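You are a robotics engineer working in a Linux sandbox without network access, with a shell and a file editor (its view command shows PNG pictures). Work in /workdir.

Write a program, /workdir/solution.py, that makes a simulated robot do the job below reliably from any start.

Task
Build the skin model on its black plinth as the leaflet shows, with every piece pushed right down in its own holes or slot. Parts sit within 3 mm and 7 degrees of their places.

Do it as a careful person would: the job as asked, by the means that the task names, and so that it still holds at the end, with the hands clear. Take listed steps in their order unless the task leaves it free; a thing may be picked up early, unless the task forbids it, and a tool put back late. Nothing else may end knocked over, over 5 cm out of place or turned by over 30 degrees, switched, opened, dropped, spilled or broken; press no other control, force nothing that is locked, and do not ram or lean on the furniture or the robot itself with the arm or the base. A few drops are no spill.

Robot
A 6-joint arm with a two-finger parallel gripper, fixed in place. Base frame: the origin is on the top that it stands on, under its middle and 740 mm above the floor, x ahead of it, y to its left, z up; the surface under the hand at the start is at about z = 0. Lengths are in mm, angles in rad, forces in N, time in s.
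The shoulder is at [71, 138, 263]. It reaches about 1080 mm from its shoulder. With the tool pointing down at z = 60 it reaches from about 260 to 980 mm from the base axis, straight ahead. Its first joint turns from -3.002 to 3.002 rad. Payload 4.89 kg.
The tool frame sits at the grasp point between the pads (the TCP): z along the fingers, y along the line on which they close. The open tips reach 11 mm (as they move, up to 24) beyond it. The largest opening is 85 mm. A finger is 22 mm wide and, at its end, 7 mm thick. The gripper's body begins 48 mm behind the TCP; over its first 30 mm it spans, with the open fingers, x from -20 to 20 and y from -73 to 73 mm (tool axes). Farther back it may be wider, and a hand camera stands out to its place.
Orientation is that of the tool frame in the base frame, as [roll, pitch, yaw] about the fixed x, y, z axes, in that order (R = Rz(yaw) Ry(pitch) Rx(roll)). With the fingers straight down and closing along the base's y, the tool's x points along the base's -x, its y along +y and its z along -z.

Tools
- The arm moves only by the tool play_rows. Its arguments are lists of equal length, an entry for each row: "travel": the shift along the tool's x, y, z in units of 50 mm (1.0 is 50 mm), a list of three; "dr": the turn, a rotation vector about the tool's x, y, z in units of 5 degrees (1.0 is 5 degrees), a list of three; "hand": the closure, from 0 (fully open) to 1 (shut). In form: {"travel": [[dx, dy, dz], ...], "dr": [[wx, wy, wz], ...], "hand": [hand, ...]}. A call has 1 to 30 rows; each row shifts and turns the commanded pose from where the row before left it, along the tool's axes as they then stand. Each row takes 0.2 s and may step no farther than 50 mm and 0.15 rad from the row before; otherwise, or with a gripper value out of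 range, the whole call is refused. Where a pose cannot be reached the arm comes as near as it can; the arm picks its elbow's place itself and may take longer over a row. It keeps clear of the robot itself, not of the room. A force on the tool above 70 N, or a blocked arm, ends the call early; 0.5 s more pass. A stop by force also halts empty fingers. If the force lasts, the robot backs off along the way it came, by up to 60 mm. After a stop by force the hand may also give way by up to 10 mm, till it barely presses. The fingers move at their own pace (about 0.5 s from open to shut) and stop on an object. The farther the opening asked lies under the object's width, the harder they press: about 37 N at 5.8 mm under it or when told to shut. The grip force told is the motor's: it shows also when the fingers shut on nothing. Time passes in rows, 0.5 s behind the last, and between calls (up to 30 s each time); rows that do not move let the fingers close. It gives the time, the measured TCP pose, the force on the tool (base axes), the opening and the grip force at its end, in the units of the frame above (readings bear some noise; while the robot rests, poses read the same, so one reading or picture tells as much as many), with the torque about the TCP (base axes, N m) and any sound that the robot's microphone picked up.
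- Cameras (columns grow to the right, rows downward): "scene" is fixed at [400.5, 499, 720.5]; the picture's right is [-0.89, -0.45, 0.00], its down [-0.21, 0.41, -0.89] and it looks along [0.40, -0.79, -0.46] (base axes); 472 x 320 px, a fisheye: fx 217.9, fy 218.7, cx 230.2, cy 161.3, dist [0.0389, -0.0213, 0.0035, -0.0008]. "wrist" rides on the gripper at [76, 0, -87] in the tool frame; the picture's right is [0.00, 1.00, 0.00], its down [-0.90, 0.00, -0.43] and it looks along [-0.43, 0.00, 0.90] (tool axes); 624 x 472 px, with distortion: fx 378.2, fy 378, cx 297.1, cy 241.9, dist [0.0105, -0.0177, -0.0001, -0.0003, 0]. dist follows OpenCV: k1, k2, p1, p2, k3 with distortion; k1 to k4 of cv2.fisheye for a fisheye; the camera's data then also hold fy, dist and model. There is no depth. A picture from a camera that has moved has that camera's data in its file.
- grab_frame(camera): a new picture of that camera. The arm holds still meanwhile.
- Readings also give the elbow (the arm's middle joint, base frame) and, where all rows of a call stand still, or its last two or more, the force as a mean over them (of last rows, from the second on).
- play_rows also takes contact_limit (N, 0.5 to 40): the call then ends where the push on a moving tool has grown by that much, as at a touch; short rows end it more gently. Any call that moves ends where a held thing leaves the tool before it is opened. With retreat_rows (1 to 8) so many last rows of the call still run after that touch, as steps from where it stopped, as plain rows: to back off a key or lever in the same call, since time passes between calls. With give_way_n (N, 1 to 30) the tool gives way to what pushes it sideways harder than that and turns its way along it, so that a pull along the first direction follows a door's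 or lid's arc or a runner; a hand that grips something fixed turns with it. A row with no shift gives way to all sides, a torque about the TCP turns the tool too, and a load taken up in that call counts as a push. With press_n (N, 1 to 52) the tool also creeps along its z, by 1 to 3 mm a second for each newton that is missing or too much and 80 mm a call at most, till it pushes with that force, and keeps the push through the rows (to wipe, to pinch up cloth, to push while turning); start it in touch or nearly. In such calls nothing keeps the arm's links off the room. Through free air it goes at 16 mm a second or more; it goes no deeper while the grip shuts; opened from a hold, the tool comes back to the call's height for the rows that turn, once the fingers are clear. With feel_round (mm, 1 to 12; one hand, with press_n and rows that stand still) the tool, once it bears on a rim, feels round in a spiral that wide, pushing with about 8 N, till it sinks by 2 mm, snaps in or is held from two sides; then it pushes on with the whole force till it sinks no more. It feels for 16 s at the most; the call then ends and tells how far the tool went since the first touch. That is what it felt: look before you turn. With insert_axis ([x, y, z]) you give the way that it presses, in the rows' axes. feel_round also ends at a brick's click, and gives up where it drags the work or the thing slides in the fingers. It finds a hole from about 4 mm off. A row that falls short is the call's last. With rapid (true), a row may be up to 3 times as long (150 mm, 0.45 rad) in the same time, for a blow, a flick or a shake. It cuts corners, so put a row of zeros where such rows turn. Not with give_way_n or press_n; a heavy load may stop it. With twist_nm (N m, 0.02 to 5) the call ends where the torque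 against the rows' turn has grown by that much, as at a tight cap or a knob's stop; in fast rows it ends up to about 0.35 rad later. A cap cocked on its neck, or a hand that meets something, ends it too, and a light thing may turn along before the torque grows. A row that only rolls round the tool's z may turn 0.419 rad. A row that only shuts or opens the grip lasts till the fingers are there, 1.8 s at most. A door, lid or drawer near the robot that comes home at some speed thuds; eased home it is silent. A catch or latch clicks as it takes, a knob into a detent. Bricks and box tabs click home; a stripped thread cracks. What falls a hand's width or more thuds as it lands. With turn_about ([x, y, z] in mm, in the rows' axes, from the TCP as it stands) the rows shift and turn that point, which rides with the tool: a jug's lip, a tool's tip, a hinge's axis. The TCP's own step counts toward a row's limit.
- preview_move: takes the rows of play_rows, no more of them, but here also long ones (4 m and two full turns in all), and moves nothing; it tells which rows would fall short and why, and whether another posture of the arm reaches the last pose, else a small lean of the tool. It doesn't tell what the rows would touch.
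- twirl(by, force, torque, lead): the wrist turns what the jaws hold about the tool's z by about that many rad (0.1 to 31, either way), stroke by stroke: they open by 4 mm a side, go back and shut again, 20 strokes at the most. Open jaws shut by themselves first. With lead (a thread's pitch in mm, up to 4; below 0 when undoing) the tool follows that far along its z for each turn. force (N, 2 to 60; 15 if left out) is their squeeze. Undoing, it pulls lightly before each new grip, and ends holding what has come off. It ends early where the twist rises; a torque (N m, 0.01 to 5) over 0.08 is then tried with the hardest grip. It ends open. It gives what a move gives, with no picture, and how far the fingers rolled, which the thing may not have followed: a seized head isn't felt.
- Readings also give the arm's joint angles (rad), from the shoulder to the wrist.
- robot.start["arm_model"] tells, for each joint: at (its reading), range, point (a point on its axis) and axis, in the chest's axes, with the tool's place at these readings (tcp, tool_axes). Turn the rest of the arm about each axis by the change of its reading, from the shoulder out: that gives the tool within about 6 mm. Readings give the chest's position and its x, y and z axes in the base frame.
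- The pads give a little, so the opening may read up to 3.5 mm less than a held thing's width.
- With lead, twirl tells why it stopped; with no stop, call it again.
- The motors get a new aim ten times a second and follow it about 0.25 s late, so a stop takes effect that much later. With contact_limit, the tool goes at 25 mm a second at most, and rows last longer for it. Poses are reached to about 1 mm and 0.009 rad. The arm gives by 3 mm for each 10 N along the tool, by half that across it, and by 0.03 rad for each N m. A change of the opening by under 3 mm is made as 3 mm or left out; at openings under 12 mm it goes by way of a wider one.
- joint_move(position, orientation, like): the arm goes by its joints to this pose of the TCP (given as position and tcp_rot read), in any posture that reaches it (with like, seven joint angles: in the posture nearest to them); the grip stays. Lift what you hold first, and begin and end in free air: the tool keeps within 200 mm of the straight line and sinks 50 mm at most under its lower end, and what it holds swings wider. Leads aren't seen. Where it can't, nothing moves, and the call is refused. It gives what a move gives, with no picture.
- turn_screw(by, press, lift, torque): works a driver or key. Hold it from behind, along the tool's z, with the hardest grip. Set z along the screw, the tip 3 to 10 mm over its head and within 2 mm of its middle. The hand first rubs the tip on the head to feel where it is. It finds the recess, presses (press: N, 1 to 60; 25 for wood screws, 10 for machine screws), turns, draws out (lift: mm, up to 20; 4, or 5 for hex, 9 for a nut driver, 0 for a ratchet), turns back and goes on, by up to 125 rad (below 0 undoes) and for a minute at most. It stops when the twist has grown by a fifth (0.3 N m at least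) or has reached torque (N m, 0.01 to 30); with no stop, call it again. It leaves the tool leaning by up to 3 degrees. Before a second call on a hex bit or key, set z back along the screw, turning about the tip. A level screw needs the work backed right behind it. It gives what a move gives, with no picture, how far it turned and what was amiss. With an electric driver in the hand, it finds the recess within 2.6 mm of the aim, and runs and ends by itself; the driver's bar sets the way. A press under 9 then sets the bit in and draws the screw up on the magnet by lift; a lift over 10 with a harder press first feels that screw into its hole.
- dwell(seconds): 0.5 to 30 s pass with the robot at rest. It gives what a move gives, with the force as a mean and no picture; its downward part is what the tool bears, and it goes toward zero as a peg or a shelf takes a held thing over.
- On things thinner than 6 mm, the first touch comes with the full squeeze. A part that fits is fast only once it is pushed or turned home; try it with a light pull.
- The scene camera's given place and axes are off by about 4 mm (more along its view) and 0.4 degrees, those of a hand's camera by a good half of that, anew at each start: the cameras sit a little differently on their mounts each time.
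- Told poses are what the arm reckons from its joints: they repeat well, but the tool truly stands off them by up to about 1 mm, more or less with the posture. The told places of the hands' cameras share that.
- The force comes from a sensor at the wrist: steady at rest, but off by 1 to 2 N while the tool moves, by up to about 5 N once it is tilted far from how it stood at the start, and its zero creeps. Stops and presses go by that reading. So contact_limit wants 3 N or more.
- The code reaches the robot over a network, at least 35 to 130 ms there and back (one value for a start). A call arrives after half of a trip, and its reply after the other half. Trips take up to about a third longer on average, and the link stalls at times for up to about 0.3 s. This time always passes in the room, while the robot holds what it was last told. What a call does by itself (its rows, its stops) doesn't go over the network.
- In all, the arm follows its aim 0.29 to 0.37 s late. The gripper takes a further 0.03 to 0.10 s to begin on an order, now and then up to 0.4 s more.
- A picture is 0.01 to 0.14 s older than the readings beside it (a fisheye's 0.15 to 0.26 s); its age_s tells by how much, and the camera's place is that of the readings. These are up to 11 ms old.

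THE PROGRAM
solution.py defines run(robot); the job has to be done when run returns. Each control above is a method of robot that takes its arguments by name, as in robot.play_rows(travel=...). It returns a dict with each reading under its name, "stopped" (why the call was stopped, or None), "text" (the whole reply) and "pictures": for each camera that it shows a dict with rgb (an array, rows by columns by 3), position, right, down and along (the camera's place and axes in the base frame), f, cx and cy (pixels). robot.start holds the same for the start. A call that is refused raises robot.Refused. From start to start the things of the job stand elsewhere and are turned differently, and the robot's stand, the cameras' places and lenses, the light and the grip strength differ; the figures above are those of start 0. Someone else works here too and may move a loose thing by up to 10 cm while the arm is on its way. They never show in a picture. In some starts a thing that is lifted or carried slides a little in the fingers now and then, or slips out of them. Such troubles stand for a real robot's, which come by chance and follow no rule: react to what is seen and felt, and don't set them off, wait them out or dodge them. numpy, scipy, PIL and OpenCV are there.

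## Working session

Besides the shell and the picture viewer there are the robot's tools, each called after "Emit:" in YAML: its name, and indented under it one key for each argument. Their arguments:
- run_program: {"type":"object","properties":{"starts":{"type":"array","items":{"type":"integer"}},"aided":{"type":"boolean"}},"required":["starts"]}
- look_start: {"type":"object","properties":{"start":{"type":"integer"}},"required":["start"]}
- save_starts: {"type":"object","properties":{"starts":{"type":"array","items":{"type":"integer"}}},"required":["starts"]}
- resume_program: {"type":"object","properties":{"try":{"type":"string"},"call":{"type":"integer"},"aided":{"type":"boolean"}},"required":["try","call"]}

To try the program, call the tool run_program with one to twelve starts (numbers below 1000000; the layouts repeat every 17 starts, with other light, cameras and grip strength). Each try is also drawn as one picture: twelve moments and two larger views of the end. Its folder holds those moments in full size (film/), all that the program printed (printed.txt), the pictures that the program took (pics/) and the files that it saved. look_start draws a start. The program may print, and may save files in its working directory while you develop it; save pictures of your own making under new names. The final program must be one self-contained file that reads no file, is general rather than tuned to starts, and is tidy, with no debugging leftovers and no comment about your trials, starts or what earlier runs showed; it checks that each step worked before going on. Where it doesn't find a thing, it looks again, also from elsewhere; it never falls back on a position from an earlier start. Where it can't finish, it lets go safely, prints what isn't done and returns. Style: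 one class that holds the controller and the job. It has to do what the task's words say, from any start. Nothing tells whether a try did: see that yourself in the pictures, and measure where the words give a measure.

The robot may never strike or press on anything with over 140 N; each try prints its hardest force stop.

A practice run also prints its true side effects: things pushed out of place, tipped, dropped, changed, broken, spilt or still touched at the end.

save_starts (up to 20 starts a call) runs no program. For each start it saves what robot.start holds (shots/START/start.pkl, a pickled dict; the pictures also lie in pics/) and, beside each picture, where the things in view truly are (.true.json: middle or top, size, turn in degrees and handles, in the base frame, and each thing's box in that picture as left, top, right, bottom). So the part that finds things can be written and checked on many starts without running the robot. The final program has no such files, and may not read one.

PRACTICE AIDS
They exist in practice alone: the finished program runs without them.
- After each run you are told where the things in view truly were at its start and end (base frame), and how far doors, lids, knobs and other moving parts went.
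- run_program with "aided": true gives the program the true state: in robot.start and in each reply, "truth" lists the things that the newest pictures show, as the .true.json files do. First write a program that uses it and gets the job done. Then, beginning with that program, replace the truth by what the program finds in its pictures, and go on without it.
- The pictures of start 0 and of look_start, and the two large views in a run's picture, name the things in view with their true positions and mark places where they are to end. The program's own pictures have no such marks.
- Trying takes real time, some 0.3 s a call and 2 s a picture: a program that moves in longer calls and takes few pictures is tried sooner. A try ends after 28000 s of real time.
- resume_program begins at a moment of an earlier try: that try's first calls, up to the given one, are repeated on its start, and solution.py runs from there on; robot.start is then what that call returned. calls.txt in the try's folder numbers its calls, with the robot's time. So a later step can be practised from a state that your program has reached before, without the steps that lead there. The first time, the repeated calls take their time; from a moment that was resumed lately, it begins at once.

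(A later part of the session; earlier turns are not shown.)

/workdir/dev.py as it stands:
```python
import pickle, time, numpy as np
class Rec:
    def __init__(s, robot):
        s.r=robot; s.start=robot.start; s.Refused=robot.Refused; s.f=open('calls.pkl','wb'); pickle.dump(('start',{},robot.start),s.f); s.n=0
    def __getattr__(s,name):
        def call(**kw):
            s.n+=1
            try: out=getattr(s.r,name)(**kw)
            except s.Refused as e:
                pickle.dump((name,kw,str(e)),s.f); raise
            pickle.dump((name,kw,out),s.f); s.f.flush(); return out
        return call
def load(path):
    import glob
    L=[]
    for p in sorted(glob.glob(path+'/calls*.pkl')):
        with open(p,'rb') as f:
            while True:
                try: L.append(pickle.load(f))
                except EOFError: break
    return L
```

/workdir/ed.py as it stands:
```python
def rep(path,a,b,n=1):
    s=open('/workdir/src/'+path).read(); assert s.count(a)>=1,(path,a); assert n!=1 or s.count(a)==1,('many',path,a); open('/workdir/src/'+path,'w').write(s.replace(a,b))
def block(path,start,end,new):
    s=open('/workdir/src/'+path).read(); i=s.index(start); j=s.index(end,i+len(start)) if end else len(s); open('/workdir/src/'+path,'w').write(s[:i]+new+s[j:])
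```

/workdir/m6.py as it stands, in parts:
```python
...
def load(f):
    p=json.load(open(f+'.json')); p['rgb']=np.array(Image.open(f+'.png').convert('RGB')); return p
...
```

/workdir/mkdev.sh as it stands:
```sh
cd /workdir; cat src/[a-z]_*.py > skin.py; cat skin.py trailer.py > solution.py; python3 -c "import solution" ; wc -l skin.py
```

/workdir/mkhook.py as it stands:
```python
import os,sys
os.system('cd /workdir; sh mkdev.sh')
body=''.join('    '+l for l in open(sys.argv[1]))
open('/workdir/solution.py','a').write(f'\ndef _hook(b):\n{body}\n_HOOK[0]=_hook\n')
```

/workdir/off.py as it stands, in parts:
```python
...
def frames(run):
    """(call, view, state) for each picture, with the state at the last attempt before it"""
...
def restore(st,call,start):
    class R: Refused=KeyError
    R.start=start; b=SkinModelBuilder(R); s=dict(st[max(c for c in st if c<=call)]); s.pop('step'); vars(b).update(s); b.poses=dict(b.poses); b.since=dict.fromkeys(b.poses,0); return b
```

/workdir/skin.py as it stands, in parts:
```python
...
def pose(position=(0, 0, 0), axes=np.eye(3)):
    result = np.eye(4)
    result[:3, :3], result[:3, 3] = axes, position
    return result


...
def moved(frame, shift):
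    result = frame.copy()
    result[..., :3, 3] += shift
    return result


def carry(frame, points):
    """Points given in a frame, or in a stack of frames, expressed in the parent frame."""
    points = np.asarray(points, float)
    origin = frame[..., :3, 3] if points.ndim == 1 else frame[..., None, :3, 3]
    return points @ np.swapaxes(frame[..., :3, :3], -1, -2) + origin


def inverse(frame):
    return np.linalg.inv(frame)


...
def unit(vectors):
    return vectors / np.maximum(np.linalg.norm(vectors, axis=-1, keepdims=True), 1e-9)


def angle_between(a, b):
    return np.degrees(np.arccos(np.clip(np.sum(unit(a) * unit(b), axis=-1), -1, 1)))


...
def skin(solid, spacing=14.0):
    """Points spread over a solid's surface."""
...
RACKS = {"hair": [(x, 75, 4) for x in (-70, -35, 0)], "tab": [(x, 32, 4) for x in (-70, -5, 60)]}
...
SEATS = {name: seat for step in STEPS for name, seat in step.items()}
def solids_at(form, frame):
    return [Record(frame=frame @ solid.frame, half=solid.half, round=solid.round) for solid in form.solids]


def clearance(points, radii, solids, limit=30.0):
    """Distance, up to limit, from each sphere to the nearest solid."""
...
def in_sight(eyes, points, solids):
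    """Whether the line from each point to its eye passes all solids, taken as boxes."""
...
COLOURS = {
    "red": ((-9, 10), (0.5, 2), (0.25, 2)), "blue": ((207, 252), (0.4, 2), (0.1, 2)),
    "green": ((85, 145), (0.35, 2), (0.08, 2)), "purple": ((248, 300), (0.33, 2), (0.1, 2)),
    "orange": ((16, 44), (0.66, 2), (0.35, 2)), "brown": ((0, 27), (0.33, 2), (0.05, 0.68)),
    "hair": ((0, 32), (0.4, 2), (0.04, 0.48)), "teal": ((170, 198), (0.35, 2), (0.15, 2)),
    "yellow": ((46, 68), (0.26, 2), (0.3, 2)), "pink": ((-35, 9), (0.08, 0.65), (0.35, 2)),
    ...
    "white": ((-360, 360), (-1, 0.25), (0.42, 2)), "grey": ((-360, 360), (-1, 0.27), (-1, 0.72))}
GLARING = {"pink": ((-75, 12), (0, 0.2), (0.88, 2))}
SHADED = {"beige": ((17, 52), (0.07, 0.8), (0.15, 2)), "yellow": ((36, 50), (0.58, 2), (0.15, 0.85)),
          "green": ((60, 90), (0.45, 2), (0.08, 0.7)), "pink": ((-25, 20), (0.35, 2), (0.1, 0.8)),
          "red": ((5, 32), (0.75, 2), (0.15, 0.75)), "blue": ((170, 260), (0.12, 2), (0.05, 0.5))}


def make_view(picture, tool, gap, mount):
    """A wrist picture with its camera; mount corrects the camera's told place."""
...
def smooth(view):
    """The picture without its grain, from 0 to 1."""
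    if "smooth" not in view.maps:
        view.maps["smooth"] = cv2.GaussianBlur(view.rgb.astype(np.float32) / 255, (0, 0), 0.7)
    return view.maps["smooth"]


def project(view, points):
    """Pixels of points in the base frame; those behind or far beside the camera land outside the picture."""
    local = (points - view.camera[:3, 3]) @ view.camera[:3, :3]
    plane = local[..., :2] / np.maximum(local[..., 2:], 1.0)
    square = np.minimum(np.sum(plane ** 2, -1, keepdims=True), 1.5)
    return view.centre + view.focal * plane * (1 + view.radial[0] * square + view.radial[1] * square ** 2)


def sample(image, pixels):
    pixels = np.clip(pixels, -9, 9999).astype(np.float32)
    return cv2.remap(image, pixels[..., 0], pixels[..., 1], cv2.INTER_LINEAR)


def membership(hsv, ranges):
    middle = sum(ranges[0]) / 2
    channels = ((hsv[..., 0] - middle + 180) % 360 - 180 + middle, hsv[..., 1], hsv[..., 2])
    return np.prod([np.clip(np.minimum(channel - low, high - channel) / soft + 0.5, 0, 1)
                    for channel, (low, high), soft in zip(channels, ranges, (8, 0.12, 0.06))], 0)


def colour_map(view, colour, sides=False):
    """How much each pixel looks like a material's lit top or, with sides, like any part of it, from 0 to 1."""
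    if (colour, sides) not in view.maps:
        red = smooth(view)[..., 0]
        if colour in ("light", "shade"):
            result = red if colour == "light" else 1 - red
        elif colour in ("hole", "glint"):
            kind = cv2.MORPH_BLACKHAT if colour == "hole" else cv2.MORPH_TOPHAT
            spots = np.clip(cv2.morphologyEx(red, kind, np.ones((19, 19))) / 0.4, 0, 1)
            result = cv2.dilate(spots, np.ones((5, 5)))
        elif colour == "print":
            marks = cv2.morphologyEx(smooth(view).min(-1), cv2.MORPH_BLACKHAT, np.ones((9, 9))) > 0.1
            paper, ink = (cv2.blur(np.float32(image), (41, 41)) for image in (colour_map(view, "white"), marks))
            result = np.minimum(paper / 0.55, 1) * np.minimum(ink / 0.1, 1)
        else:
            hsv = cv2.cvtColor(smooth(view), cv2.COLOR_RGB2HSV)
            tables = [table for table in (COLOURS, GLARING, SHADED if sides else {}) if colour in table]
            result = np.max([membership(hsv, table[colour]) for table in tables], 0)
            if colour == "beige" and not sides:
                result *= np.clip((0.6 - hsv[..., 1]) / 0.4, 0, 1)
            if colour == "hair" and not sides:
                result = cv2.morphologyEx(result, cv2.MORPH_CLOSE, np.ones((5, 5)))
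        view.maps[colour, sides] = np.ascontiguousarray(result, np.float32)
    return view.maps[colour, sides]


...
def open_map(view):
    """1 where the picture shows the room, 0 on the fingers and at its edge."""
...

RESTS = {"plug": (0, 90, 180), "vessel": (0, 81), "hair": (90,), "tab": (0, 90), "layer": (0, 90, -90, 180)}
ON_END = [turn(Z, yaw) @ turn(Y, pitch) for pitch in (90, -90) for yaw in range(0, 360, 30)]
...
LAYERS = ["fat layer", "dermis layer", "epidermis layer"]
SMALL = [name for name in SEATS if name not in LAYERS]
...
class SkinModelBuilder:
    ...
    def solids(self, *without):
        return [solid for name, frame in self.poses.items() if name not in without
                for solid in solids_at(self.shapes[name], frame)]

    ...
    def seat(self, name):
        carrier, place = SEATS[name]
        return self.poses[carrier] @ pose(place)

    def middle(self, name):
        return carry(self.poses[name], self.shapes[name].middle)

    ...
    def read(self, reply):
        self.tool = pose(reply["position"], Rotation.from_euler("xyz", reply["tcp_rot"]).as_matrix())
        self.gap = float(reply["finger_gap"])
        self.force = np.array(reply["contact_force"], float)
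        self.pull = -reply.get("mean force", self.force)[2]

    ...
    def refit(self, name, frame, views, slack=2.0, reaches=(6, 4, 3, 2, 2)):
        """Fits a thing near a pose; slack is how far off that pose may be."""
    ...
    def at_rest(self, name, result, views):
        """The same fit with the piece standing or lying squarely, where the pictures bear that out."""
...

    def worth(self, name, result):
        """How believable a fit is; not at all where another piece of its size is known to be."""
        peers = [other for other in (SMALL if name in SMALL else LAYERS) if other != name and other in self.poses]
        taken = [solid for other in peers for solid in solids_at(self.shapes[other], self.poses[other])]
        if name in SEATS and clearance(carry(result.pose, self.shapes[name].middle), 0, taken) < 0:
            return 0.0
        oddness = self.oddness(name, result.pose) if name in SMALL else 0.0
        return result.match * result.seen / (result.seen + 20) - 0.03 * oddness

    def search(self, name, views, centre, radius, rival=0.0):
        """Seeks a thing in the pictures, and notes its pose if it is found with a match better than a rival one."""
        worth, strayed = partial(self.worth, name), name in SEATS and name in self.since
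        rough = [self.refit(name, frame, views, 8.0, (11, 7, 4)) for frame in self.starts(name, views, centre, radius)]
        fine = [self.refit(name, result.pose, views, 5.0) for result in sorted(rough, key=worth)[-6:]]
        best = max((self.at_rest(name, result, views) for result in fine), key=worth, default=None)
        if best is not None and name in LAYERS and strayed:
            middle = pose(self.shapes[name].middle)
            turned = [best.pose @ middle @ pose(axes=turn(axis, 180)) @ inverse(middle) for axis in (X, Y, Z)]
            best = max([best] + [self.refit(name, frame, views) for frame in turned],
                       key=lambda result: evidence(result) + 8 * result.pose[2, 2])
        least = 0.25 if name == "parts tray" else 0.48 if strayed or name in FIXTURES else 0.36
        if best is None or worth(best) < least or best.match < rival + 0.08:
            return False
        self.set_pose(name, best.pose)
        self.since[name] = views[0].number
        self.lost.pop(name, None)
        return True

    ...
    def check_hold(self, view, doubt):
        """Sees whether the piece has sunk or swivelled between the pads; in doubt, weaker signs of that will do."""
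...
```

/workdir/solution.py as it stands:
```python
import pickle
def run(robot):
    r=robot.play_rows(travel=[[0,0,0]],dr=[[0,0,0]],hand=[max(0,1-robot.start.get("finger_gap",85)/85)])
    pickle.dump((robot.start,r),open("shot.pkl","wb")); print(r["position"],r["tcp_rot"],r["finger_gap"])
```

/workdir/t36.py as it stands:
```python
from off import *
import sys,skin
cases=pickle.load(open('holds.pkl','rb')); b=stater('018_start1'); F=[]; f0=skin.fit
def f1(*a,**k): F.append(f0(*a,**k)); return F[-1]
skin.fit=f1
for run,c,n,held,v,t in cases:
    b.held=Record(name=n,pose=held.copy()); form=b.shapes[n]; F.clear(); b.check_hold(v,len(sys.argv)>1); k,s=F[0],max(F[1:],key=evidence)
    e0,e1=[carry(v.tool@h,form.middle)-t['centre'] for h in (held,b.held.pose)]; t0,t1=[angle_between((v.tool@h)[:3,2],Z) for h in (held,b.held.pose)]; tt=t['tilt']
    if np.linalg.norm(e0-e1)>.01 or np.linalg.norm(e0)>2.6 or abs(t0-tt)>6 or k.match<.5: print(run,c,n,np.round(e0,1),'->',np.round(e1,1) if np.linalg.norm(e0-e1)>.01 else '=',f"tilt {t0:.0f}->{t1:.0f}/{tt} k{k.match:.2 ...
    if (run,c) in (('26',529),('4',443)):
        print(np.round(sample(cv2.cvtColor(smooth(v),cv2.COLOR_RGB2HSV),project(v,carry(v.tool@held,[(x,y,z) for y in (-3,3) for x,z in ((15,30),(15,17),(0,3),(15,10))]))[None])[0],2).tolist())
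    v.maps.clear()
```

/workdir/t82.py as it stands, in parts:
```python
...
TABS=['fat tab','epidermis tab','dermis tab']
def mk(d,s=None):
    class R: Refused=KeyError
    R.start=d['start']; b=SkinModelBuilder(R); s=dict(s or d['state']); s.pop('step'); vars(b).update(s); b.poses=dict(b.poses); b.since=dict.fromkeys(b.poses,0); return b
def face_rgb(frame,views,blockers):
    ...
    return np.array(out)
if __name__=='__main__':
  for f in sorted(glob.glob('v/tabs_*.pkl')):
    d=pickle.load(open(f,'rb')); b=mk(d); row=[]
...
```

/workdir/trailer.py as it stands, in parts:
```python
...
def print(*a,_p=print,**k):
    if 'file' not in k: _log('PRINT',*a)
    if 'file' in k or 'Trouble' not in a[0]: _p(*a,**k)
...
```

Emit:
resume_program:
  try: "029_start1036"
  call: 427

```text
start 1036: the program ran to its end; ended at 823 s after 1 calls; force stops 0; side effects: none; picture: runs/033_start1036/film.png
truly, at the start (base frame, mm): skin model plinth middle [416.0, -421.0, 50.0], turned -174.0 degrees; fat layer middle [335.0, -712.0, 19.0], turned 92.0 degrees; dermis layer middle [418.0, -710.0, 24.0], turned 92.0 degrees; epidermis layer middle [501.0, -707.0, 11.0], turned 92.0 degrees; model artery middle [492.0, -90.0, 21.0], turned 90.0 degrees; model vein middle [413.0, 4.0, 6.0], turned -81.0 degrees; model sweat gland middle [487.0, -190.0, 23.0], turned -119.0 degrees; model mole middle [435.0, -153.0, 19.0], turned 90.0 degrees; model oil gland middle [392.0, 66.0, 8.0], turned 3.0 degrees; model nerve ending middle [516.0, 12.0, 20.0], turned 94.0 degrees; model hair middle [345.0, -200.0, 57.0], turned 90.0 degrees; model hair middle [345.0, -165.0, 57.0], turned 90.0 degrees; model hair middle [345.0, -130.0, 57.0], turned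 90.0 degrees; epidermis name tab middle [388.0, -135.0, 22.0], turned 90.0 degrees; dermis name tab middle [388.0, -70.0, 22.0], turned 90.0 degrees; fat name tab middle [388.0, -200.0, 22.0], turned 90.0 degrees
truly, at the end (base frame, mm): skin model plinth middle [416.0, -421.0, 50.0], turned -174.0 degrees; fat layer middle [418.0, -442.0, 33.0], turned -173.0 degrees; dermis layer middle [455.0, -436.0, 68.0], turned -174.0 degrees; model artery middle [344.0, -451.0, 51.0], turned 7.0 degrees; model vein middle [311.0, -455.0, 51.0], turned 7.0 degrees; model sweat gland middle [381.0, -431.0, 95.0], turned -144.0 degrees; model nerve ending middle [405.0, -453.0, 96.0], turned 176.0 degrees; epidermis name tab middle [388.0, -135.0, 22.0], turned 90.0 degrees; dermis name tab middle [388.0, -70.0, 22.0], turned 90.0 degrees; fat name tab middle [388.0, -200.0, 22.0], turned 90.0 degrees; model parts tray middle [420.0, -130.0, 18.0], turned 90.0 degrees; skin model leaflet middle [128.0, -424.0, 133.0], turned 84.0 degrees
[390.9, -199.7, 88.8] [3.136, 0.355, 0.002] 62.4
```

```bash
cd /workdir && cp skin.py solution.py && cat > t83.py <<'E'
from t82 import *
d=pickle.load(open('v/tabs_031_start1036.pkl','rb')); b=mk(d)
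for n in TABS: b.poses.pop(n); b.since.pop(n)
for n in list(b.poses):
    if n in SMALL: b.poses.pop(n)
for n in TABS:
    row=[]
    for pl in RACKS['tab']:
        r=b.refit(n,b.poses['parts tray']@pose(pl),d['stock'],8.,(11,7,4)); r=b.at_rest(n,b.refit(n,r.pose,d['stock'],5.),d['stock'])
        t=b.refit(n,b.poses['parts tray']@pose(pl),d['stock'],2.,(3,2,2))
        row.append(f'{b.worth(n,r):.2f}/{t.match:.2f}')
    print(n,row)
R={n:[] for n in TABS}
for f in sorted(glob.glob('v/tabs_*.pkl')):
    d=pickle.load(open(f,'rb'))
    for s,views in d['close']:
        n=s['step'].replace('advance ','')
        if n not in s['poses'] or n in s['lost'] or len(views)<2: continue
        b=mk(d,s); r=b.refit(n,b.poses[n],views,2)
        if r.match<.55: continue
        for c in face_rgb(r.pose,views,b.solids(n)):
            R[n].append((np.log(c[1]/c[2]),np.log(c[0]/c[1]),c[0],angle_between(r.pose[:3,2],Z),r.pose[2,3],f[7:-4]))
for n in TABS:
    A=sorted(R[n]); print(n,len(A))
    for a in A[:4]+A[-4:]: print('   ',np.array(a[:5]),a[5])
    print('  lying',[np.round(a[:3],2).tolist() for a in A if a[3]>45])
E
python3 t83.py
```

```text
fat tab ['0.45/0.54', '0.00/0.00', '0.00/0.00']
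epidermis tab ['0.82/0.95', '0.60/0.70', '0.03/0.03']
dermis tab ['0.00/0.00', '0.01/0.02', '0.46/0.70']
fat tab 106
    [ 0.33  0.    1.   96.56  9.89] 024_start56
    [ 0.39  0.    1.   79.81  5.48] 024_start56
    [  0.39   0.     1.   101.24  15.08] 024_start56
    [  0.43   0.     1.   100.26  12.31] 024_start56
    [ 2.61  0.43  0.31  0.29 17.74] 020_start40
    [ 2.69  0.52  0.39  0.86 17.29] 019_start24
    [ 2.72  0.49  0.33  0.9  18.01] 025_start1010
    [ 2.77  0.47  0.33  0.8  17.34] 025_start1009
  lying [[0.33000001311302185, 0.0, 1.0], [0.38999998569488525, 0.0, 1.0], [0.38999998569488525, 0.0, 1.0], [0.4300000071525574, 0.0, 1.0], [0.4399999976158142, -0.0, 1.0], [0.46000000834465027, 0.0, 1.0], [0.5299999713897705, 0.0, 1.0], [0.5400000214576721, 0.0, 1.0], [0.550000011920929, 0.0, 1.0], [0.5699999928474426, 0.0, 0.9900000095367432]]
epidermis tab 105
    [-0.02 -0.63  0.17  4.02  3.63] 025_start1003
    [ 0.3   0.19  0.93  2.59 12.72] 025_start1003
    [ 0.3   0.19  0.99  1.86 12.55] 025_start1003
    [ 0.3   0.19  0.95  1.59 12.51] 025_start1003
    [ 1.3   0.8   0.3   0.22 17.35] 020_start42
    [ 1.4   0.78  0.28  1.88 16.48] 024_start56
    [ 1.43  0.98  0.22  0.29 18.16] 020_start49
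    [ 1.51  1.    0.24  1.11 17.6 ] 020_start43
  lying []
dermis tab 110
    [-0.13  0.53  0.35  0.36  2.6 ] 020_start44
    [-0.1   0.74  0.4   0.11  3.6 ] 025_start1006
    [-0.1   0.73  0.37  0.26  3.5 ] 026_start1015
    [-0.08  0.65  0.45  0.11  3.6 ] 025_start1006
    [ 0.63  1.43  0.28  0.76 17.08] 020_start34
    [ 0.63  1.37  0.26  0.54 17.15] 020_start42
    [ 0.69  1.73  0.21  0.67 17.61] 020_start43
    [ 0.78  1.37  0.38  0.45 17.6 ] 028_start1028
  lying [[-0.029999999329447746, 0.25999999046325684, 1.0], [-0.0, 0.2199999988079071, 0.9100000262260437], [-0.0, 0.20000000298023224, 1.0], [-0.0, 0.20000000298023224, 1.0], [-0.0, 0.20999999344348907, 0.9200000166893005], [0.0, 0.20999999344348907, 0.9900000095367432], [0.0, 0.23000000417232513, 1.0], [0.0, 0.25, 0.9300000071525574], [0.0, 0.23000000417232513, 1.0], [0.0, 0.23999999463558197, 0.9300000071525574], [0.0, 0.28999999165534973, 0.9100000262260437], [0.009999999776482582, 0.25, 1.0], [0.009999999776482582, 0.1899999976158142, 1.0], [0.009999999776482582, 0.25999999046325684, 0.9700000286102295], [0.009999999776482582, 0.23000000417232513, 0.9800000190734863], [0.30000001192092896, 0.20999999344348907, 0.9800000190734863]]
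```

```bash
cd /workdir && cat > t84.py <<'E'
from t82 import *
import skin
R={n:[] for n in TABS}
def loghue(c): return np.degrees(np.arctan2(np.log(c[...,1]/c[...,2]),np.log(c[...,0]/c[...,1])))
M=[]
variants=[{},{'yellow':((55,85),(0.16,0.6),(0.85,2))},{'yellow':((55,95),(0.16,0.6),(0.85,2)),'beige':((-360,360),(-1,0.14),(0.88,2))}]
base=dict(skin.GLARING)
for f in sorted(glob.glob('v/tabs_*.pkl')):
    d=pickle.load(open(f,'rb'))
    for s,views in d['close']:
        n=s['step'].replace('advance ','')
        if n not in s['poses'] or n in s['lost'] or len(views)<2: continue
        b=mk(d,s); r=b.refit(n,b.poses[n],views,2)
        if r.match<.55: continue
        for c in face_rgb(r.pose,views,b.solids(n)):
            if c[0]<.96: R[n].append((loghue(c),c[0],angle_between(r.pose[:3,2],Z),r.pose[2,3],f[7:-4]))
    b=mk(d); row=[]
    for var in variants:
        skin.GLARING.clear(); skin.GLARING.update(base|var)
        for v in d['stock']: v.maps.clear()
        for n,pl in zip(TABS,RACKS['tab']):
            r=b.refit(n,b.poses['parts tray']@pose(pl),d['stock'],2); row.append(r.match)
            if not var:
              for c in face_rgb(r.pose,d['stock'],b.solids(n)):
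                if c[0]<.96: R[n].append((loghue(c),c[0],0,-1,f[7:-4]))
    M.append(row)
    if min(row)<.8: print(f[7:-4],np.array(row))
print(np.mean(M,0))
for n in TABS:
    A=sorted(R[n]); print(n,len(A),np.percentile([a[0] for a in A],[2,10,50,90,98]))
    for a in A[:4]+A[-4:]: print('   ',np.array(a[:4]),a[4])
E
python3 t84.py
```

```text
019_start19 [0.77 0.83 0.76 0.84 0.83 0.76 0.84 0.92 0.76]
020_start42 [0.94 0.93 0.67 0.95 0.93 0.67 0.95 0.93 0.67]
024_start59 [0.95 0.92 0.61 0.97 0.92 0.61 0.97 0.92 0.61]
028_start1019 [0.65 0.62 0.78 0.95 0.62 0.78 0.95 0.9  0.78]
028_start1024 [0.76 0.7  0.77 0.98 0.7  0.77 0.99 0.95 0.77]
031_start1036 [0.55 0.7  0.7  0.88 0.7  0.7  0.88 0.95 0.7 ]
[0.91 0.91 0.9  0.94 0.91 0.9  0.94 0.93 0.9 ]
fat tab 236 [77.29 79.08 81.33 84.14 85.46]
    [74.45  0.69  0.54 17.95] 020_start43
    [76.04  0.6   0.27  4.06] 028_start1028
    [76.96  0.62  0.   -1.  ] 028_start1028
    [77.01  0.61  0.51 17.47] 028_start1028
    [85.59  0.23  0.   -1.  ] 024_start59
    [85.81  0.3   0.   -1.  ] 026_start1013
    [88.15  0.36  0.   -1.  ] 020_start44
    [88.38  0.24  0.   -1.  ] 027_start2012
epidermis tab 241 [45.43 49.05 54.24 60.44 64.75]
    [-178.2     0.17    4.02    3.63] 025_start1003
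    [41.71  0.52  0.   -1.  ] 019_start20
    [43.87  0.54  0.   -1.  ] 028_start1028
    [44.68  0.61  0.   -1.  ] 025_start1003
    [65.4   0.33  0.   -1.  ] 024_start61
    [66.93  0.46  0.   -1.  ] 024_start56
    [68.29  0.26  0.   -1.  ] 027_start2007
    [69.03  0.25  0.   -1.  ] 019_start26
dermis tab 226 [-13.79  -9.56  -2.5    9.83  18.64]
    [-21.83   0.4    0.    -1.  ] 020_start44
    [-16.6    0.47   0.    -1.  ] 020_start44
    [-16.49   0.44   0.    -1.  ] 020_start44
    [-14.35   0.5    0.    -1.  ] 028_start1019
    [21.68  0.21  0.67 17.61] 020_start43
    [23.78  0.28  0.76 17.08] 020_start34
    [24.82  0.26  0.54 17.15] 020_start42
    [29.64  0.38  0.45 17.6 ] 028_start1028
```

```bash
cd /workdir && cp -r src src_029 && cat > p40.py <<'E'
from ed import *
rep('src/d_vision.py','''GLARING = {"pink": ((-75, 12), (0, 0.2), (0.88, 2))}
''','''GLARING = {"pink": ((-75, 12), (0, 0.2), (0.88, 2))}
BLEACHED = {"yellow": ((55, 90), (0.16, 0.6), (0.85, 2)), "beige": ((-360, 360), (-1, 0.14), (0.88, 2))}
''')
rep('src/d_vision.py','''"blue": ((170, 260), (0.12, 2), (0.05, 0.5))}
''','''"blue": ((170, 260), (0.12, 2), (0.05, 0.5))}
# Ranges of the angle (degrees) of log(green / blue) over log(red / green), which shade hardly changes.
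TINTS = {"pink": (-45, 39), "beige": (33, 74), "yellow": (69, 105)}
''')
rep('src/d_vision.py','''            tables = [table for table in (COLOURS, GLARING, SHADED if sides else {}) if colour in table]
            result = np.max([membership(hsv, table[colour]) for table in tables], 0)
''','''            tables = (COLOURS, GLARING, BLEACHED, SHADED) if sides else (COLOURS, GLARING)
            result = np.max([membership(hsv, table[colour]) for table in tables if colour in table], 0)
''')
rep('src/d_vision.py','''RESTS = {''','''def wrong_tint(form, frame, views, blockers):
    """Whether a tab's lettered faces show a tint that is not its own; in glare, their outlines all look alike."""
    tints = []
    for view, side in product(views, (-1, 1)) if form.kind == "tab" else ():
        eye, points = view.camera[:3, 3], carry(frame, list(product(range(-20, 21, 2), [3 * side], range(19, 32, 3))))
        if side * unit(eye - points.mean(0)) @ frame[:3, 1] > 0.25:
            pixels = project(view, points)[None]
            shown = (sample(open_map(view), pixels) > 0.99) & in_sight(eye, points, blockers + view.load)
            rgb = sample(smooth(view), pixels)[shown]
            unprinted = np.median(rgb[rgb[:, 0] >= np.median(rgb[:, 0])], 0) if len(rgb) > 40 else np.ones(3)
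            if unprinted.max() < 0.94:
                red, green, blue = np.log(np.maximum(unprinted, 0.01))
                tints.append(np.degrees(np.arctan2(green - blue, red - green)))
    return bool(tints) and not TINTS[form.colour][0] < np.median(tints) < TINTS[form.colour][1]


RESTS = {''')
rep('src/f_job.py','''    def worth(self, name, result):
        """How believable a fit is; not at all where another piece of its size is known to be."""
        peers = [other for other in (SMALL if name in SMALL else LAYERS) if other != name and other in self.poses]
        taken = [solid for other in peers for solid in solids_at(self.shapes[other], self.poses[other])]
        if name in SEATS and clearance(carry(result.pose, self.shapes[name].middle), 0, taken) < 0:
            return 0.0
''','''    def worth(self, name, views, result):
        """How believable a fit is; not at all where another piece of its size is known or seen to be."""
        peers = [other for other in (SMALL if name in SMALL else LAYERS) if other != name and other in self.poses]
        taken = [solid for other in peers for solid in solids_at(self.shapes[other], self.poses[other])]
        if name in SEATS and clearance(carry(result.pose, self.shapes[name].middle), 2, taken) < 0:
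            return 0.0
        if wrong_tint(self.shapes[name], result.pose, views, self.solids(name)):
            return 0.0
''')
rep('src/f_job.py','partial(self.worth, name), name in','partial(self.worth, name, views), name in')
rep('src/f_job.py','''            return 0.0
        if name != "plinth" and name not in self.built:
''','''            return 0.0
        if wrong_tint(self.shapes[name], result.pose, fresh, self.solids(name)):
            return 0.0
        if name != "plinth" and name not in self.built:
''')
E
python3 p40.py && sh mkdev.sh && cp final_candidate_029.py solution.py; awk 'length>120' skin.py
cat > t85.py <<'E'
from t82 import *
from multiprocessing import Pool
def one(f):
    d=pickle.load(open(f,'rb')); out=[]
    for order in (TABS[1:2],TABS[:1],TABS[2:]):
        b=mk(d)
        for n in SMALL: b.poses.pop(n,None); b.since.pop(n,None)
        for n in order:
            t=time.time(); ok=b.search(n,d['stock'],b.middle('parts tray'),300)
            true=carry(b.poses['parts tray']@pose(RACKS['tab'][TABS.index(n)]),b.shapes[n].middle)
            e=np.linalg.norm(b.middle(n)-true) if ok else 999
            if e>2: out.append(f'{n} err {e:.1f}')
    for s,views in d['close']:
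        n=s['step'].replace('advance ','')
        if n not in s['poses'] or n in s['lost'] or len(views)<2: continue
        b=mk(d,s); r=b.refit(n,b.poses[n],views,2)
        if r.match<.55: continue
        for m in TABS:
            w=wrong_tint(b.shapes[m],r.pose,views,b.solids(n))
            if w!=(m!=n): out.append(f'[{m[:3]} at {n[:3]} z{r.pose[2,3]:.0f} tilt{angle_between(r.pose[:3,2],Z):.0f} wrong={w}]')
    return f[7:-4],out
if __name__=='__main__':
    n=0
    for name,out in Pool(2).imap(one,sorted(glob.glob('v/tabs_*.pkl'))[::-1]):
        n+=1
        if out: print(name,*out,flush=True)
    print('done',n)
E
OMP_NUM_THREADS=1 timeout 570 python3 t85.py
```

```text
Traceback (most recent call last):
  File "/workdir/p40.py", line 2, in <module>
    rep('src/d_vision.py','''GLARING = {"pink": ((-75, 12), (0, 0.2), (0.88, 2))}
    ~~~^^^^^^^^^^^^^^^^^^^^^^^^^^^^^^^^^^^^^^^^^^^^^^^^^^^^^^^^^^^^^^^^^^^^^^^^^^
  File "/workdir/ed.py", line 2, in rep
    s=open('/workdir/src/'+path).read(); assert s.count(a)>=1,(path,a); assert n!=1 or s.count(a)==1,('many',path,a); open('/workdir/src/'+path,'w').write(s.replace(a,b))
      ~~~~^^^^^^^^^^^^^^^^^^^^^^
FileNotFoundError: [Errno 2] No such file or directory: '/workdir/src/src/d_vision.py'
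multiprocessing.pool.RemoteTraceback: 
"""
Traceback (most recent call last):
  File "/workdir/t85.py", line 19, in one
    w=wrong_tint(b.shapes[m],r.pose,views,b.solids(n))
      ^^^^^^^^^^
NameError: name 'wrong_tint' is not defined
"""

The above exception was the direct cause of the following exception:

Traceback (most recent call last):
  File "/workdir/t85.py", line 24, in <module>
    for name,out in Pool(2).imap(one,sorted(glob.glob('v/tabs_*.pkl'))[::-1]):
                    ~~~~~~~~~~~~^^^^^^^^^^^^^^^^^^^^^^^^^^^^^^^^^^^^^^^^^^^^^
NameError: name 'wrong_tint' is not defined
```

```bash
cd /workdir && sed -i "s#'src/#'#" p40.py && python3 p40.py && sh mkdev.sh && cp final_candidate_029.py solution.py; awk 'length>120' skin.py; OMP_NUM_THREADS=1 timeout 570 python3 t85.py
```

```text
1791 skin.py
031_start1036 [fat at der z4 tilt1 wrong=False] [epi at der z4 tilt1 wrong=False] [epi at fat z4 tilt2 wrong=False] [der at fat z4 tilt2 wrong=False] [epi at fat z18 tilt0 wrong=False] [der at fat z18 tilt0 wrong=False]
028_start1028 dermis tab err 2.1
028_start1025 [fat at der z4 tilt0 wrong=False] [epi at der z4 tilt0 wrong=False] [epi at fat z4 tilt1 wrong=False] [der at fat z4 tilt1 wrong=False]
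028_start1024 dermis tab err 2.7
028_start1022 [fat at epi z4 tilt1 wrong=False] [der at epi z4 tilt1 wrong=False] [epi at fat z4 tilt1 wrong=False] [der at fat z4 tilt1 wrong=False] [epi at fat z18 tilt1 wrong=False] [der at fat z18 tilt1 wrong=False]
028_start1019 [fat at der z4 tilt1 wrong=False] [epi at der z4 tilt1 wrong=False] [epi at fat z4 tilt2 wrong=False] [der at fat z4 tilt2 wrong=False]
025_start1008 [epi at fat z4 tilt1 wrong=False] [der at fat z4 tilt1 wrong=False]
025_start1005 [fat at epi z3 tilt2 wrong=False] [der at epi z3 tilt2 wrong=False] [fat at der z18 tilt1 wrong=False] [epi at der z18 tilt1 wrong=False] [epi at fat z4 tilt0 wrong=False] [der at fat z4 tilt0 wrong=False] [epi at fat z18 tilt0 wrong=False] [der at fat z18 tilt0 wrong=False]
025_start1003 [epi at epi z4 tilt4 wrong=True] [fat at epi z13 tilt2 wrong=False] [der at epi z13 tilt2 wrong=False] [fat at epi z13 tilt2 wrong=False] [der at epi z13 tilt2 wrong=False] [fat at epi z13 tilt2 wrong=False] [der at epi z13 tilt2 wrong=False] [fat at epi z12 tilt1 wrong=False] [der at epi z12 tilt1 wrong=False] [fat at epi z12 tilt2 wrong=False] [der at epi z12 tilt2 wrong=False] [fat at epi z13 tilt2 wrong=False] [der at epi z13 tilt2 wrong=False] [fat at epi z12 tilt2 wrong=False] [der at epi z12 tilt2 wrong=False] [fat at epi z13 tilt2 wrong=False] [der at epi z13 tilt2 wrong=False]
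024_start59 [fat at der z2 tilt87 wrong=False] [epi at der z2 tilt87 wrong=False] [fat at der z1 tilt85 wrong=False] [epi at der z1 tilt85 wrong=False] [fat at der z-0 tilt82 wrong=False] [epi at der z-0 tilt82 wrong=False]
024_start56 [fat at der z3 tilt1 wrong=False] [epi at der z3 tilt1 wrong=False] [epi at fat z3 tilt1 wrong=False] [der at fat z3 tilt1 wrong=False] [epi at fat z12 tilt100 wrong=False] [der at fat z12 tilt100 wrong=False] [epi at fat z14 tilt98 wrong=False] [der at fat z14 tilt98 wrong=False] [epi at fat z15 tilt101 wrong=False] [der at fat z15 tilt101 wrong=False] [epi at fat z12 tilt100 wrong=False] [der at fat z12 tilt100 wrong=False] [epi at fat z5 tilt80 wrong=False] [der at fat z5 tilt80 wrong=False]
024_start50 [fat at der z4 tilt0 wrong=False] [epi at der z4 tilt0 wrong=False] [epi at fat z3 tilt1 wrong=False] [der at fat z3 tilt1 wrong=False]
024_start45 [fat at epi z4 tilt0 wrong=False] [der at epi z4 tilt0 wrong=False] [fat at der z4 tilt0 wrong=False] [epi at der z4 tilt0 wrong=False] [epi at fat z4 tilt0 wrong=False] [der at fat z4 tilt0 wrong=False]
020_start49 [fat at der z5 tilt0 wrong=False] [epi at der z5 tilt0 wrong=False]
019_start27 epidermis tab err 3.3 fat tab err 3.6 dermis tab err 3.4 [fat at der z4 tilt0 wrong=False] [epi at der z4 tilt0 wrong=False]
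019_start26 [fat at der z21 tilt99 wrong=False] [epi at der z21 tilt99 wrong=False]
019_start22 [fat at der z5 tilt0 wrong=False] [epi at der z5 tilt0 wrong=False] [epi at fat z4 tilt2 wrong=False] [der at fat z4 tilt2 wrong=False]
019_start19 [fat at epi z3 tilt1 wrong=False] [der at epi z3 tilt1 wrong=False] [fat at der z17 tilt1 wrong=False] [epi at der z17 tilt1 wrong=False] [epi at fat z3 tilt1 wrong=False] [der at fat z3 tilt1 wrong=False] [epi at fat z17 tilt2 wrong=False] [der at fat z17 tilt2 wrong=False]
done 52
```

```bash
cd /workdir && tail -5 o36_new.txt | cut -c1-200; ls -t o36*; OMP_NUM_THREADS=1 timeout 560 python3 t36.py > o36_tint.txt 2>&1; diff <(cut -c1-200 $(ls -t o36* | sed -n 2p)) <(cut -c1-200 o36_tint.txt) | head -30; (echo "PL,PS=0.5,0.45"; cat hookdrop.py) > hook.py; python3 mkhook.py hook.py
```

```text
[[354.6099853515625, 0.4000000059604645, 0.699999988079071], [6.0, 0.8199999928474426, 0.15000000596046448], [4.380000114440918, 0.8600000143051147, 0.2199999988079071], [6.050000190734863, 0.87000000
27 646 artery [-0.9  3.3 -1.2] -> [ 0.7 -1.3  0.9] tilt 4->33/36 k0.98 n37 s0.96 n88
27 660 artery [-0.1  2.8 -2.2] -> [ 1.1 -1.6 -0. ] tilt 4->35/37 k0.98 n37 s0.96 n89
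27 673 artery [-0.5  3.6 -2.4] -> [ 1.  -1.  -1.1] tilt 4->36/38 k0.93 n37 s0.96 n93
27 686 artery [ 0.4 -5.  -3. ] -> [ 0.9 -0.5 -0.5] tilt 4->37/41 k0.98 n37 s0.94 n95
o36_new.txt
o36_after.txt
o36_before.txt
o36.txt
1,30c1,5
< 11 226 oil gland [ 0.  -0.7  0.1] -> = tilt 0->0/0 k0.42 n39 s0.66 n37
< 11 327 second hair [-0.2 -0.3 -0.5] -> = tilt 0->0/0 k0.26 n23 s0.56 n25
< 11 403 dermis tab [-0.1  1.7 -0.4] -> [-0.3  0.6 -4.6] tilt 7->8/7 k0.19 n70 s0.96 n71
< 12 257 oil gland [0.3 0.5 0.4] -> = tilt 0->0/0 k0.50 n27 s0.63 n36
< 13 438 epidermis tab [ 0.1 -0.2  3.5] -> [-0.2 -0.1  1.2] tilt 1->2/1 k0.53 n77 s0.96 n77
< 14 374 epidermis tab [0.5 0.5 4.5] -> [ 0.2  0.7 -0.4] tilt 0->1/1 k0.22 n81 s0.92 n83
< 15 142 artery [-0.2 -7.  -0.7] -> [-0.3  0.3  1.3] tilt 0->36/39 k0.29 n71 s0.95 n100
< 15 167 artery [-0.3 -5.5 -4.2] -> = tilt 0->0/82 k0.84 n73 s1.00 n66
< 16 75 dermis layer [1.1 0.2 4.4] -> [ 0.4 -0.6  0.4] tilt 0->5/6 k0.17 n250 s0.69 n246
< 16 132 artery [ 2.1 -0.2  0.2] -> = tilt 0->0/7 k0.83 n79 s0.99 n75
< 4 76 dermis layer [-0.  -0.   2.7] -> = tilt 0->0/3 k0.65 n230 s0.67 n233
< [[5.389999866485596, 0.8199999928474426, 0.18000000715255737], [11.319999694824219, 0.8999999761581421, 0.20999999344348907], [14.880000114440918, 0.9900000095367432, 0.17000000178813934], [35.0699996
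< 6 230 mole [-2.3 -0.4 -0.3] -> [-0.7 -0.1 -0.2] tilt 4->18/18 k0.41 n31 s0.87 n31
< 6 239 mole [-1.6 -0.7 -0.1] -> = tilt 4->4/13 k0.65 n30 s1.00 n29
< 6 312 nerve ending [-0.1 -0.1 -2.8] -> = tilt 0->0/0 k0.87 n29 s0.94 n29
< 8 164 vein [-0.5 -0.2  2.5] -> [-0.8  0.2 -0.4] tilt 0->2/2 k0.37 n80 s1.00 n65
< 8 171 vein [-1.4  0.5  3.4] -> [ 2.5 -4.8 -4.7] tilt 12->24/4 k0.31 n80 s0.98 n67
< 8 187 vein [-1.4  0.9  7.3] -> [ 1.8 -3.4 -4.3] tilt 12->22/4 k0.33 n79 s0.98 n69
< 20 96 dermis layer [-0.2  0.2  2.5] -> [ 0.3 -1.2  0.8] tilt 0->3/3 k0.69 n237 s0.79 n245
< 22 380 second hair [ 0.1  0.1 -0.2] -> = tilt 0->0/0 k0.49 n23 s0.52 n24
< 22 411 third hair [-0.7  0.1 -2.3] -> [ 1.6 -0.8  1.5] tilt 0->4/0 k0.30 n23 s0.76 n23
< 24 174 artery [-0.9  0.7 -1.9] -> = tilt 0->0/7 k0.77 n79 s0.98 n77
< 24 305 oil gland [ 0.  -0.1 -0.8] -> = tilt 0->0/0 k0.43 n32 s0.46 n30
< 24 433 second hair [-1.3  1.3 -1.9] -> = tilt 1->1/3 k0.67 n37 s0.69 n38
< 26 396 first hair [ 0.2  0.2 -0.4] -> [-1.5 -0.1  2.3] tilt 0->3/3 k0.46 n39 s0.79 n40
< [[354.6099853515625, 0.4000000059604645, 0.699999988079071], [6.0, 0.8199999928474426, 0.15000000596046448], [4.380000114440918, 0.8600000143051147, 0.2199999988079071], [6.050000190734863, 0.87000000
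< 27 646 artery [-0.9  3.3 -1.2] -> [ 0.7 -1.3  0.9] tilt 4->33/36 k0.98 n37 s0.96 n88
< 27 660 artery [-0.1  2.8 -2.2] -> [ 1.1 -1.6 -0. ] tilt 4->35/37 k0.98 n37 s0.96 n89
< 27 673 artery [-0.5  3.6 -2.4] -> [ 1.  -1.  -1.1] tilt 4->36/38 k0.93 n37 s0.96 n93
1791 skin.py
```

```bash
cd /workdir && cat o36_tint.txt | cut -c1-200; cat t36.py; ls -la holds.pkl
```

```text
Traceback (most recent call last):
  File "/workdir/t36.py", line 3, in <module>
    cases=pickle.load(open('holds.pkl','rb')); b=stater('018_start1'); F=[]; f0=skin.fit
                      ~~~~^^^^^^^^^^^^^^^^^^
FileNotFoundError: [Errno 2] No such file or directory: 'holds.pkl'
from off import *
import sys,skin
cases=pickle.load(open('holds.pkl','rb')); b=stater('018_start1'); F=[]; f0=skin.fit
def f1(*a,**k): F.append(f0(*a,**k)); return F[-1]
skin.fit=f1
for run,c,n,held,v,t in cases:
    b.held=Record(name=n,pose=held.copy()); form=b.shapes[n]; F.clear(); b.check_hold(v,len(sys.argv)>1); k,s=F[0],max(F[1:],key=evidence)
    e0,e1=[carry(v.tool@h,form.middle)-t['centre'] for h in (held,b.held.pose)]; t0,t1=[angle_between((v.tool@h)[:3,2],Z) for h in (held,b.held.pose)]; tt=t['tilt']
    if np.linalg.norm(e0-e1)>.01 or np.linalg.norm(e0)>2.6 or abs(t0-tt)>6 or k.match<.5: print(run,c,n,np.round(e0,1),'->',np.round(e1,1) if np.linalg.norm(e0-e1)>.01 else '=',f"tilt {t0:.0f}->{t1:.0f}/{tt} k{k.match:.2f} n{k.seen:.0f} s{s.match:.2f} n{s.seen:.0f}")
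    if (run,c) in (('26',529),('4',443)):
        print(np.round(sample(cv2.cvtColor(smooth(v),cv2.COLOR_RGB2HSV),project(v,carry(v.tool@held,[(x,y,z) for y in (-3,3) for x,z in ((15,30),(15,17),(0,3),(15,10))]))[None])[0],2).tolist())
    v.maps.clear()ls: cannot access 'holds.pkl': No such file or directory
```

```bash
cd /workdir && cat > t86.py <<'E'
from off import *
import skin,glob,re
from multiprocessing import Pool
BL=dict(skin.BLEACHED)
def one(run):
    txt=open(f'runs/{run}/dev.txt').read(); hits=re.findall(r'\[(\d+)\] check_hold (\w+ tab)',txt); out=[]
    if not hits: return out
    V,st,start=frames(run)
    for c,n in hits:
        c=int(c); v=[v for v in V if v.call<=c][-1]; res=[]
        for bl in ({},BL):
            skin.BLEACHED.clear(); skin.BLEACHED.update(bl); v.maps.clear()
            b=restore(st,c,start); h=inverse(v.tool)@moved(b.seat(n),26*Z); b.held=Record(name=n,pose=h.copy()); b.gap=v.gap
            b.check_hold(v,False); res.append(carry(v.tool@b.held.pose,b.shapes[n].middle)-carry(v.tool@h,b.shapes[n].middle))
        out.append((run,c,n,*res))
    return out
if __name__=='__main__':
    R=sum(Pool(2).map(one,[r.split('/')[1] for r in sorted(glob.glob('runs/02[4-8]*/states.pkl')+glob.glob('runs/031*/states.pkl'))]),[])
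    print(len(R))
    for r in R:
        if np.linalg.norm(r[3]-r[4])>.3: print(*r)
E
OMP_NUM_THREADS=1 timeout 560 python3 t86.py
```

```text
81
```

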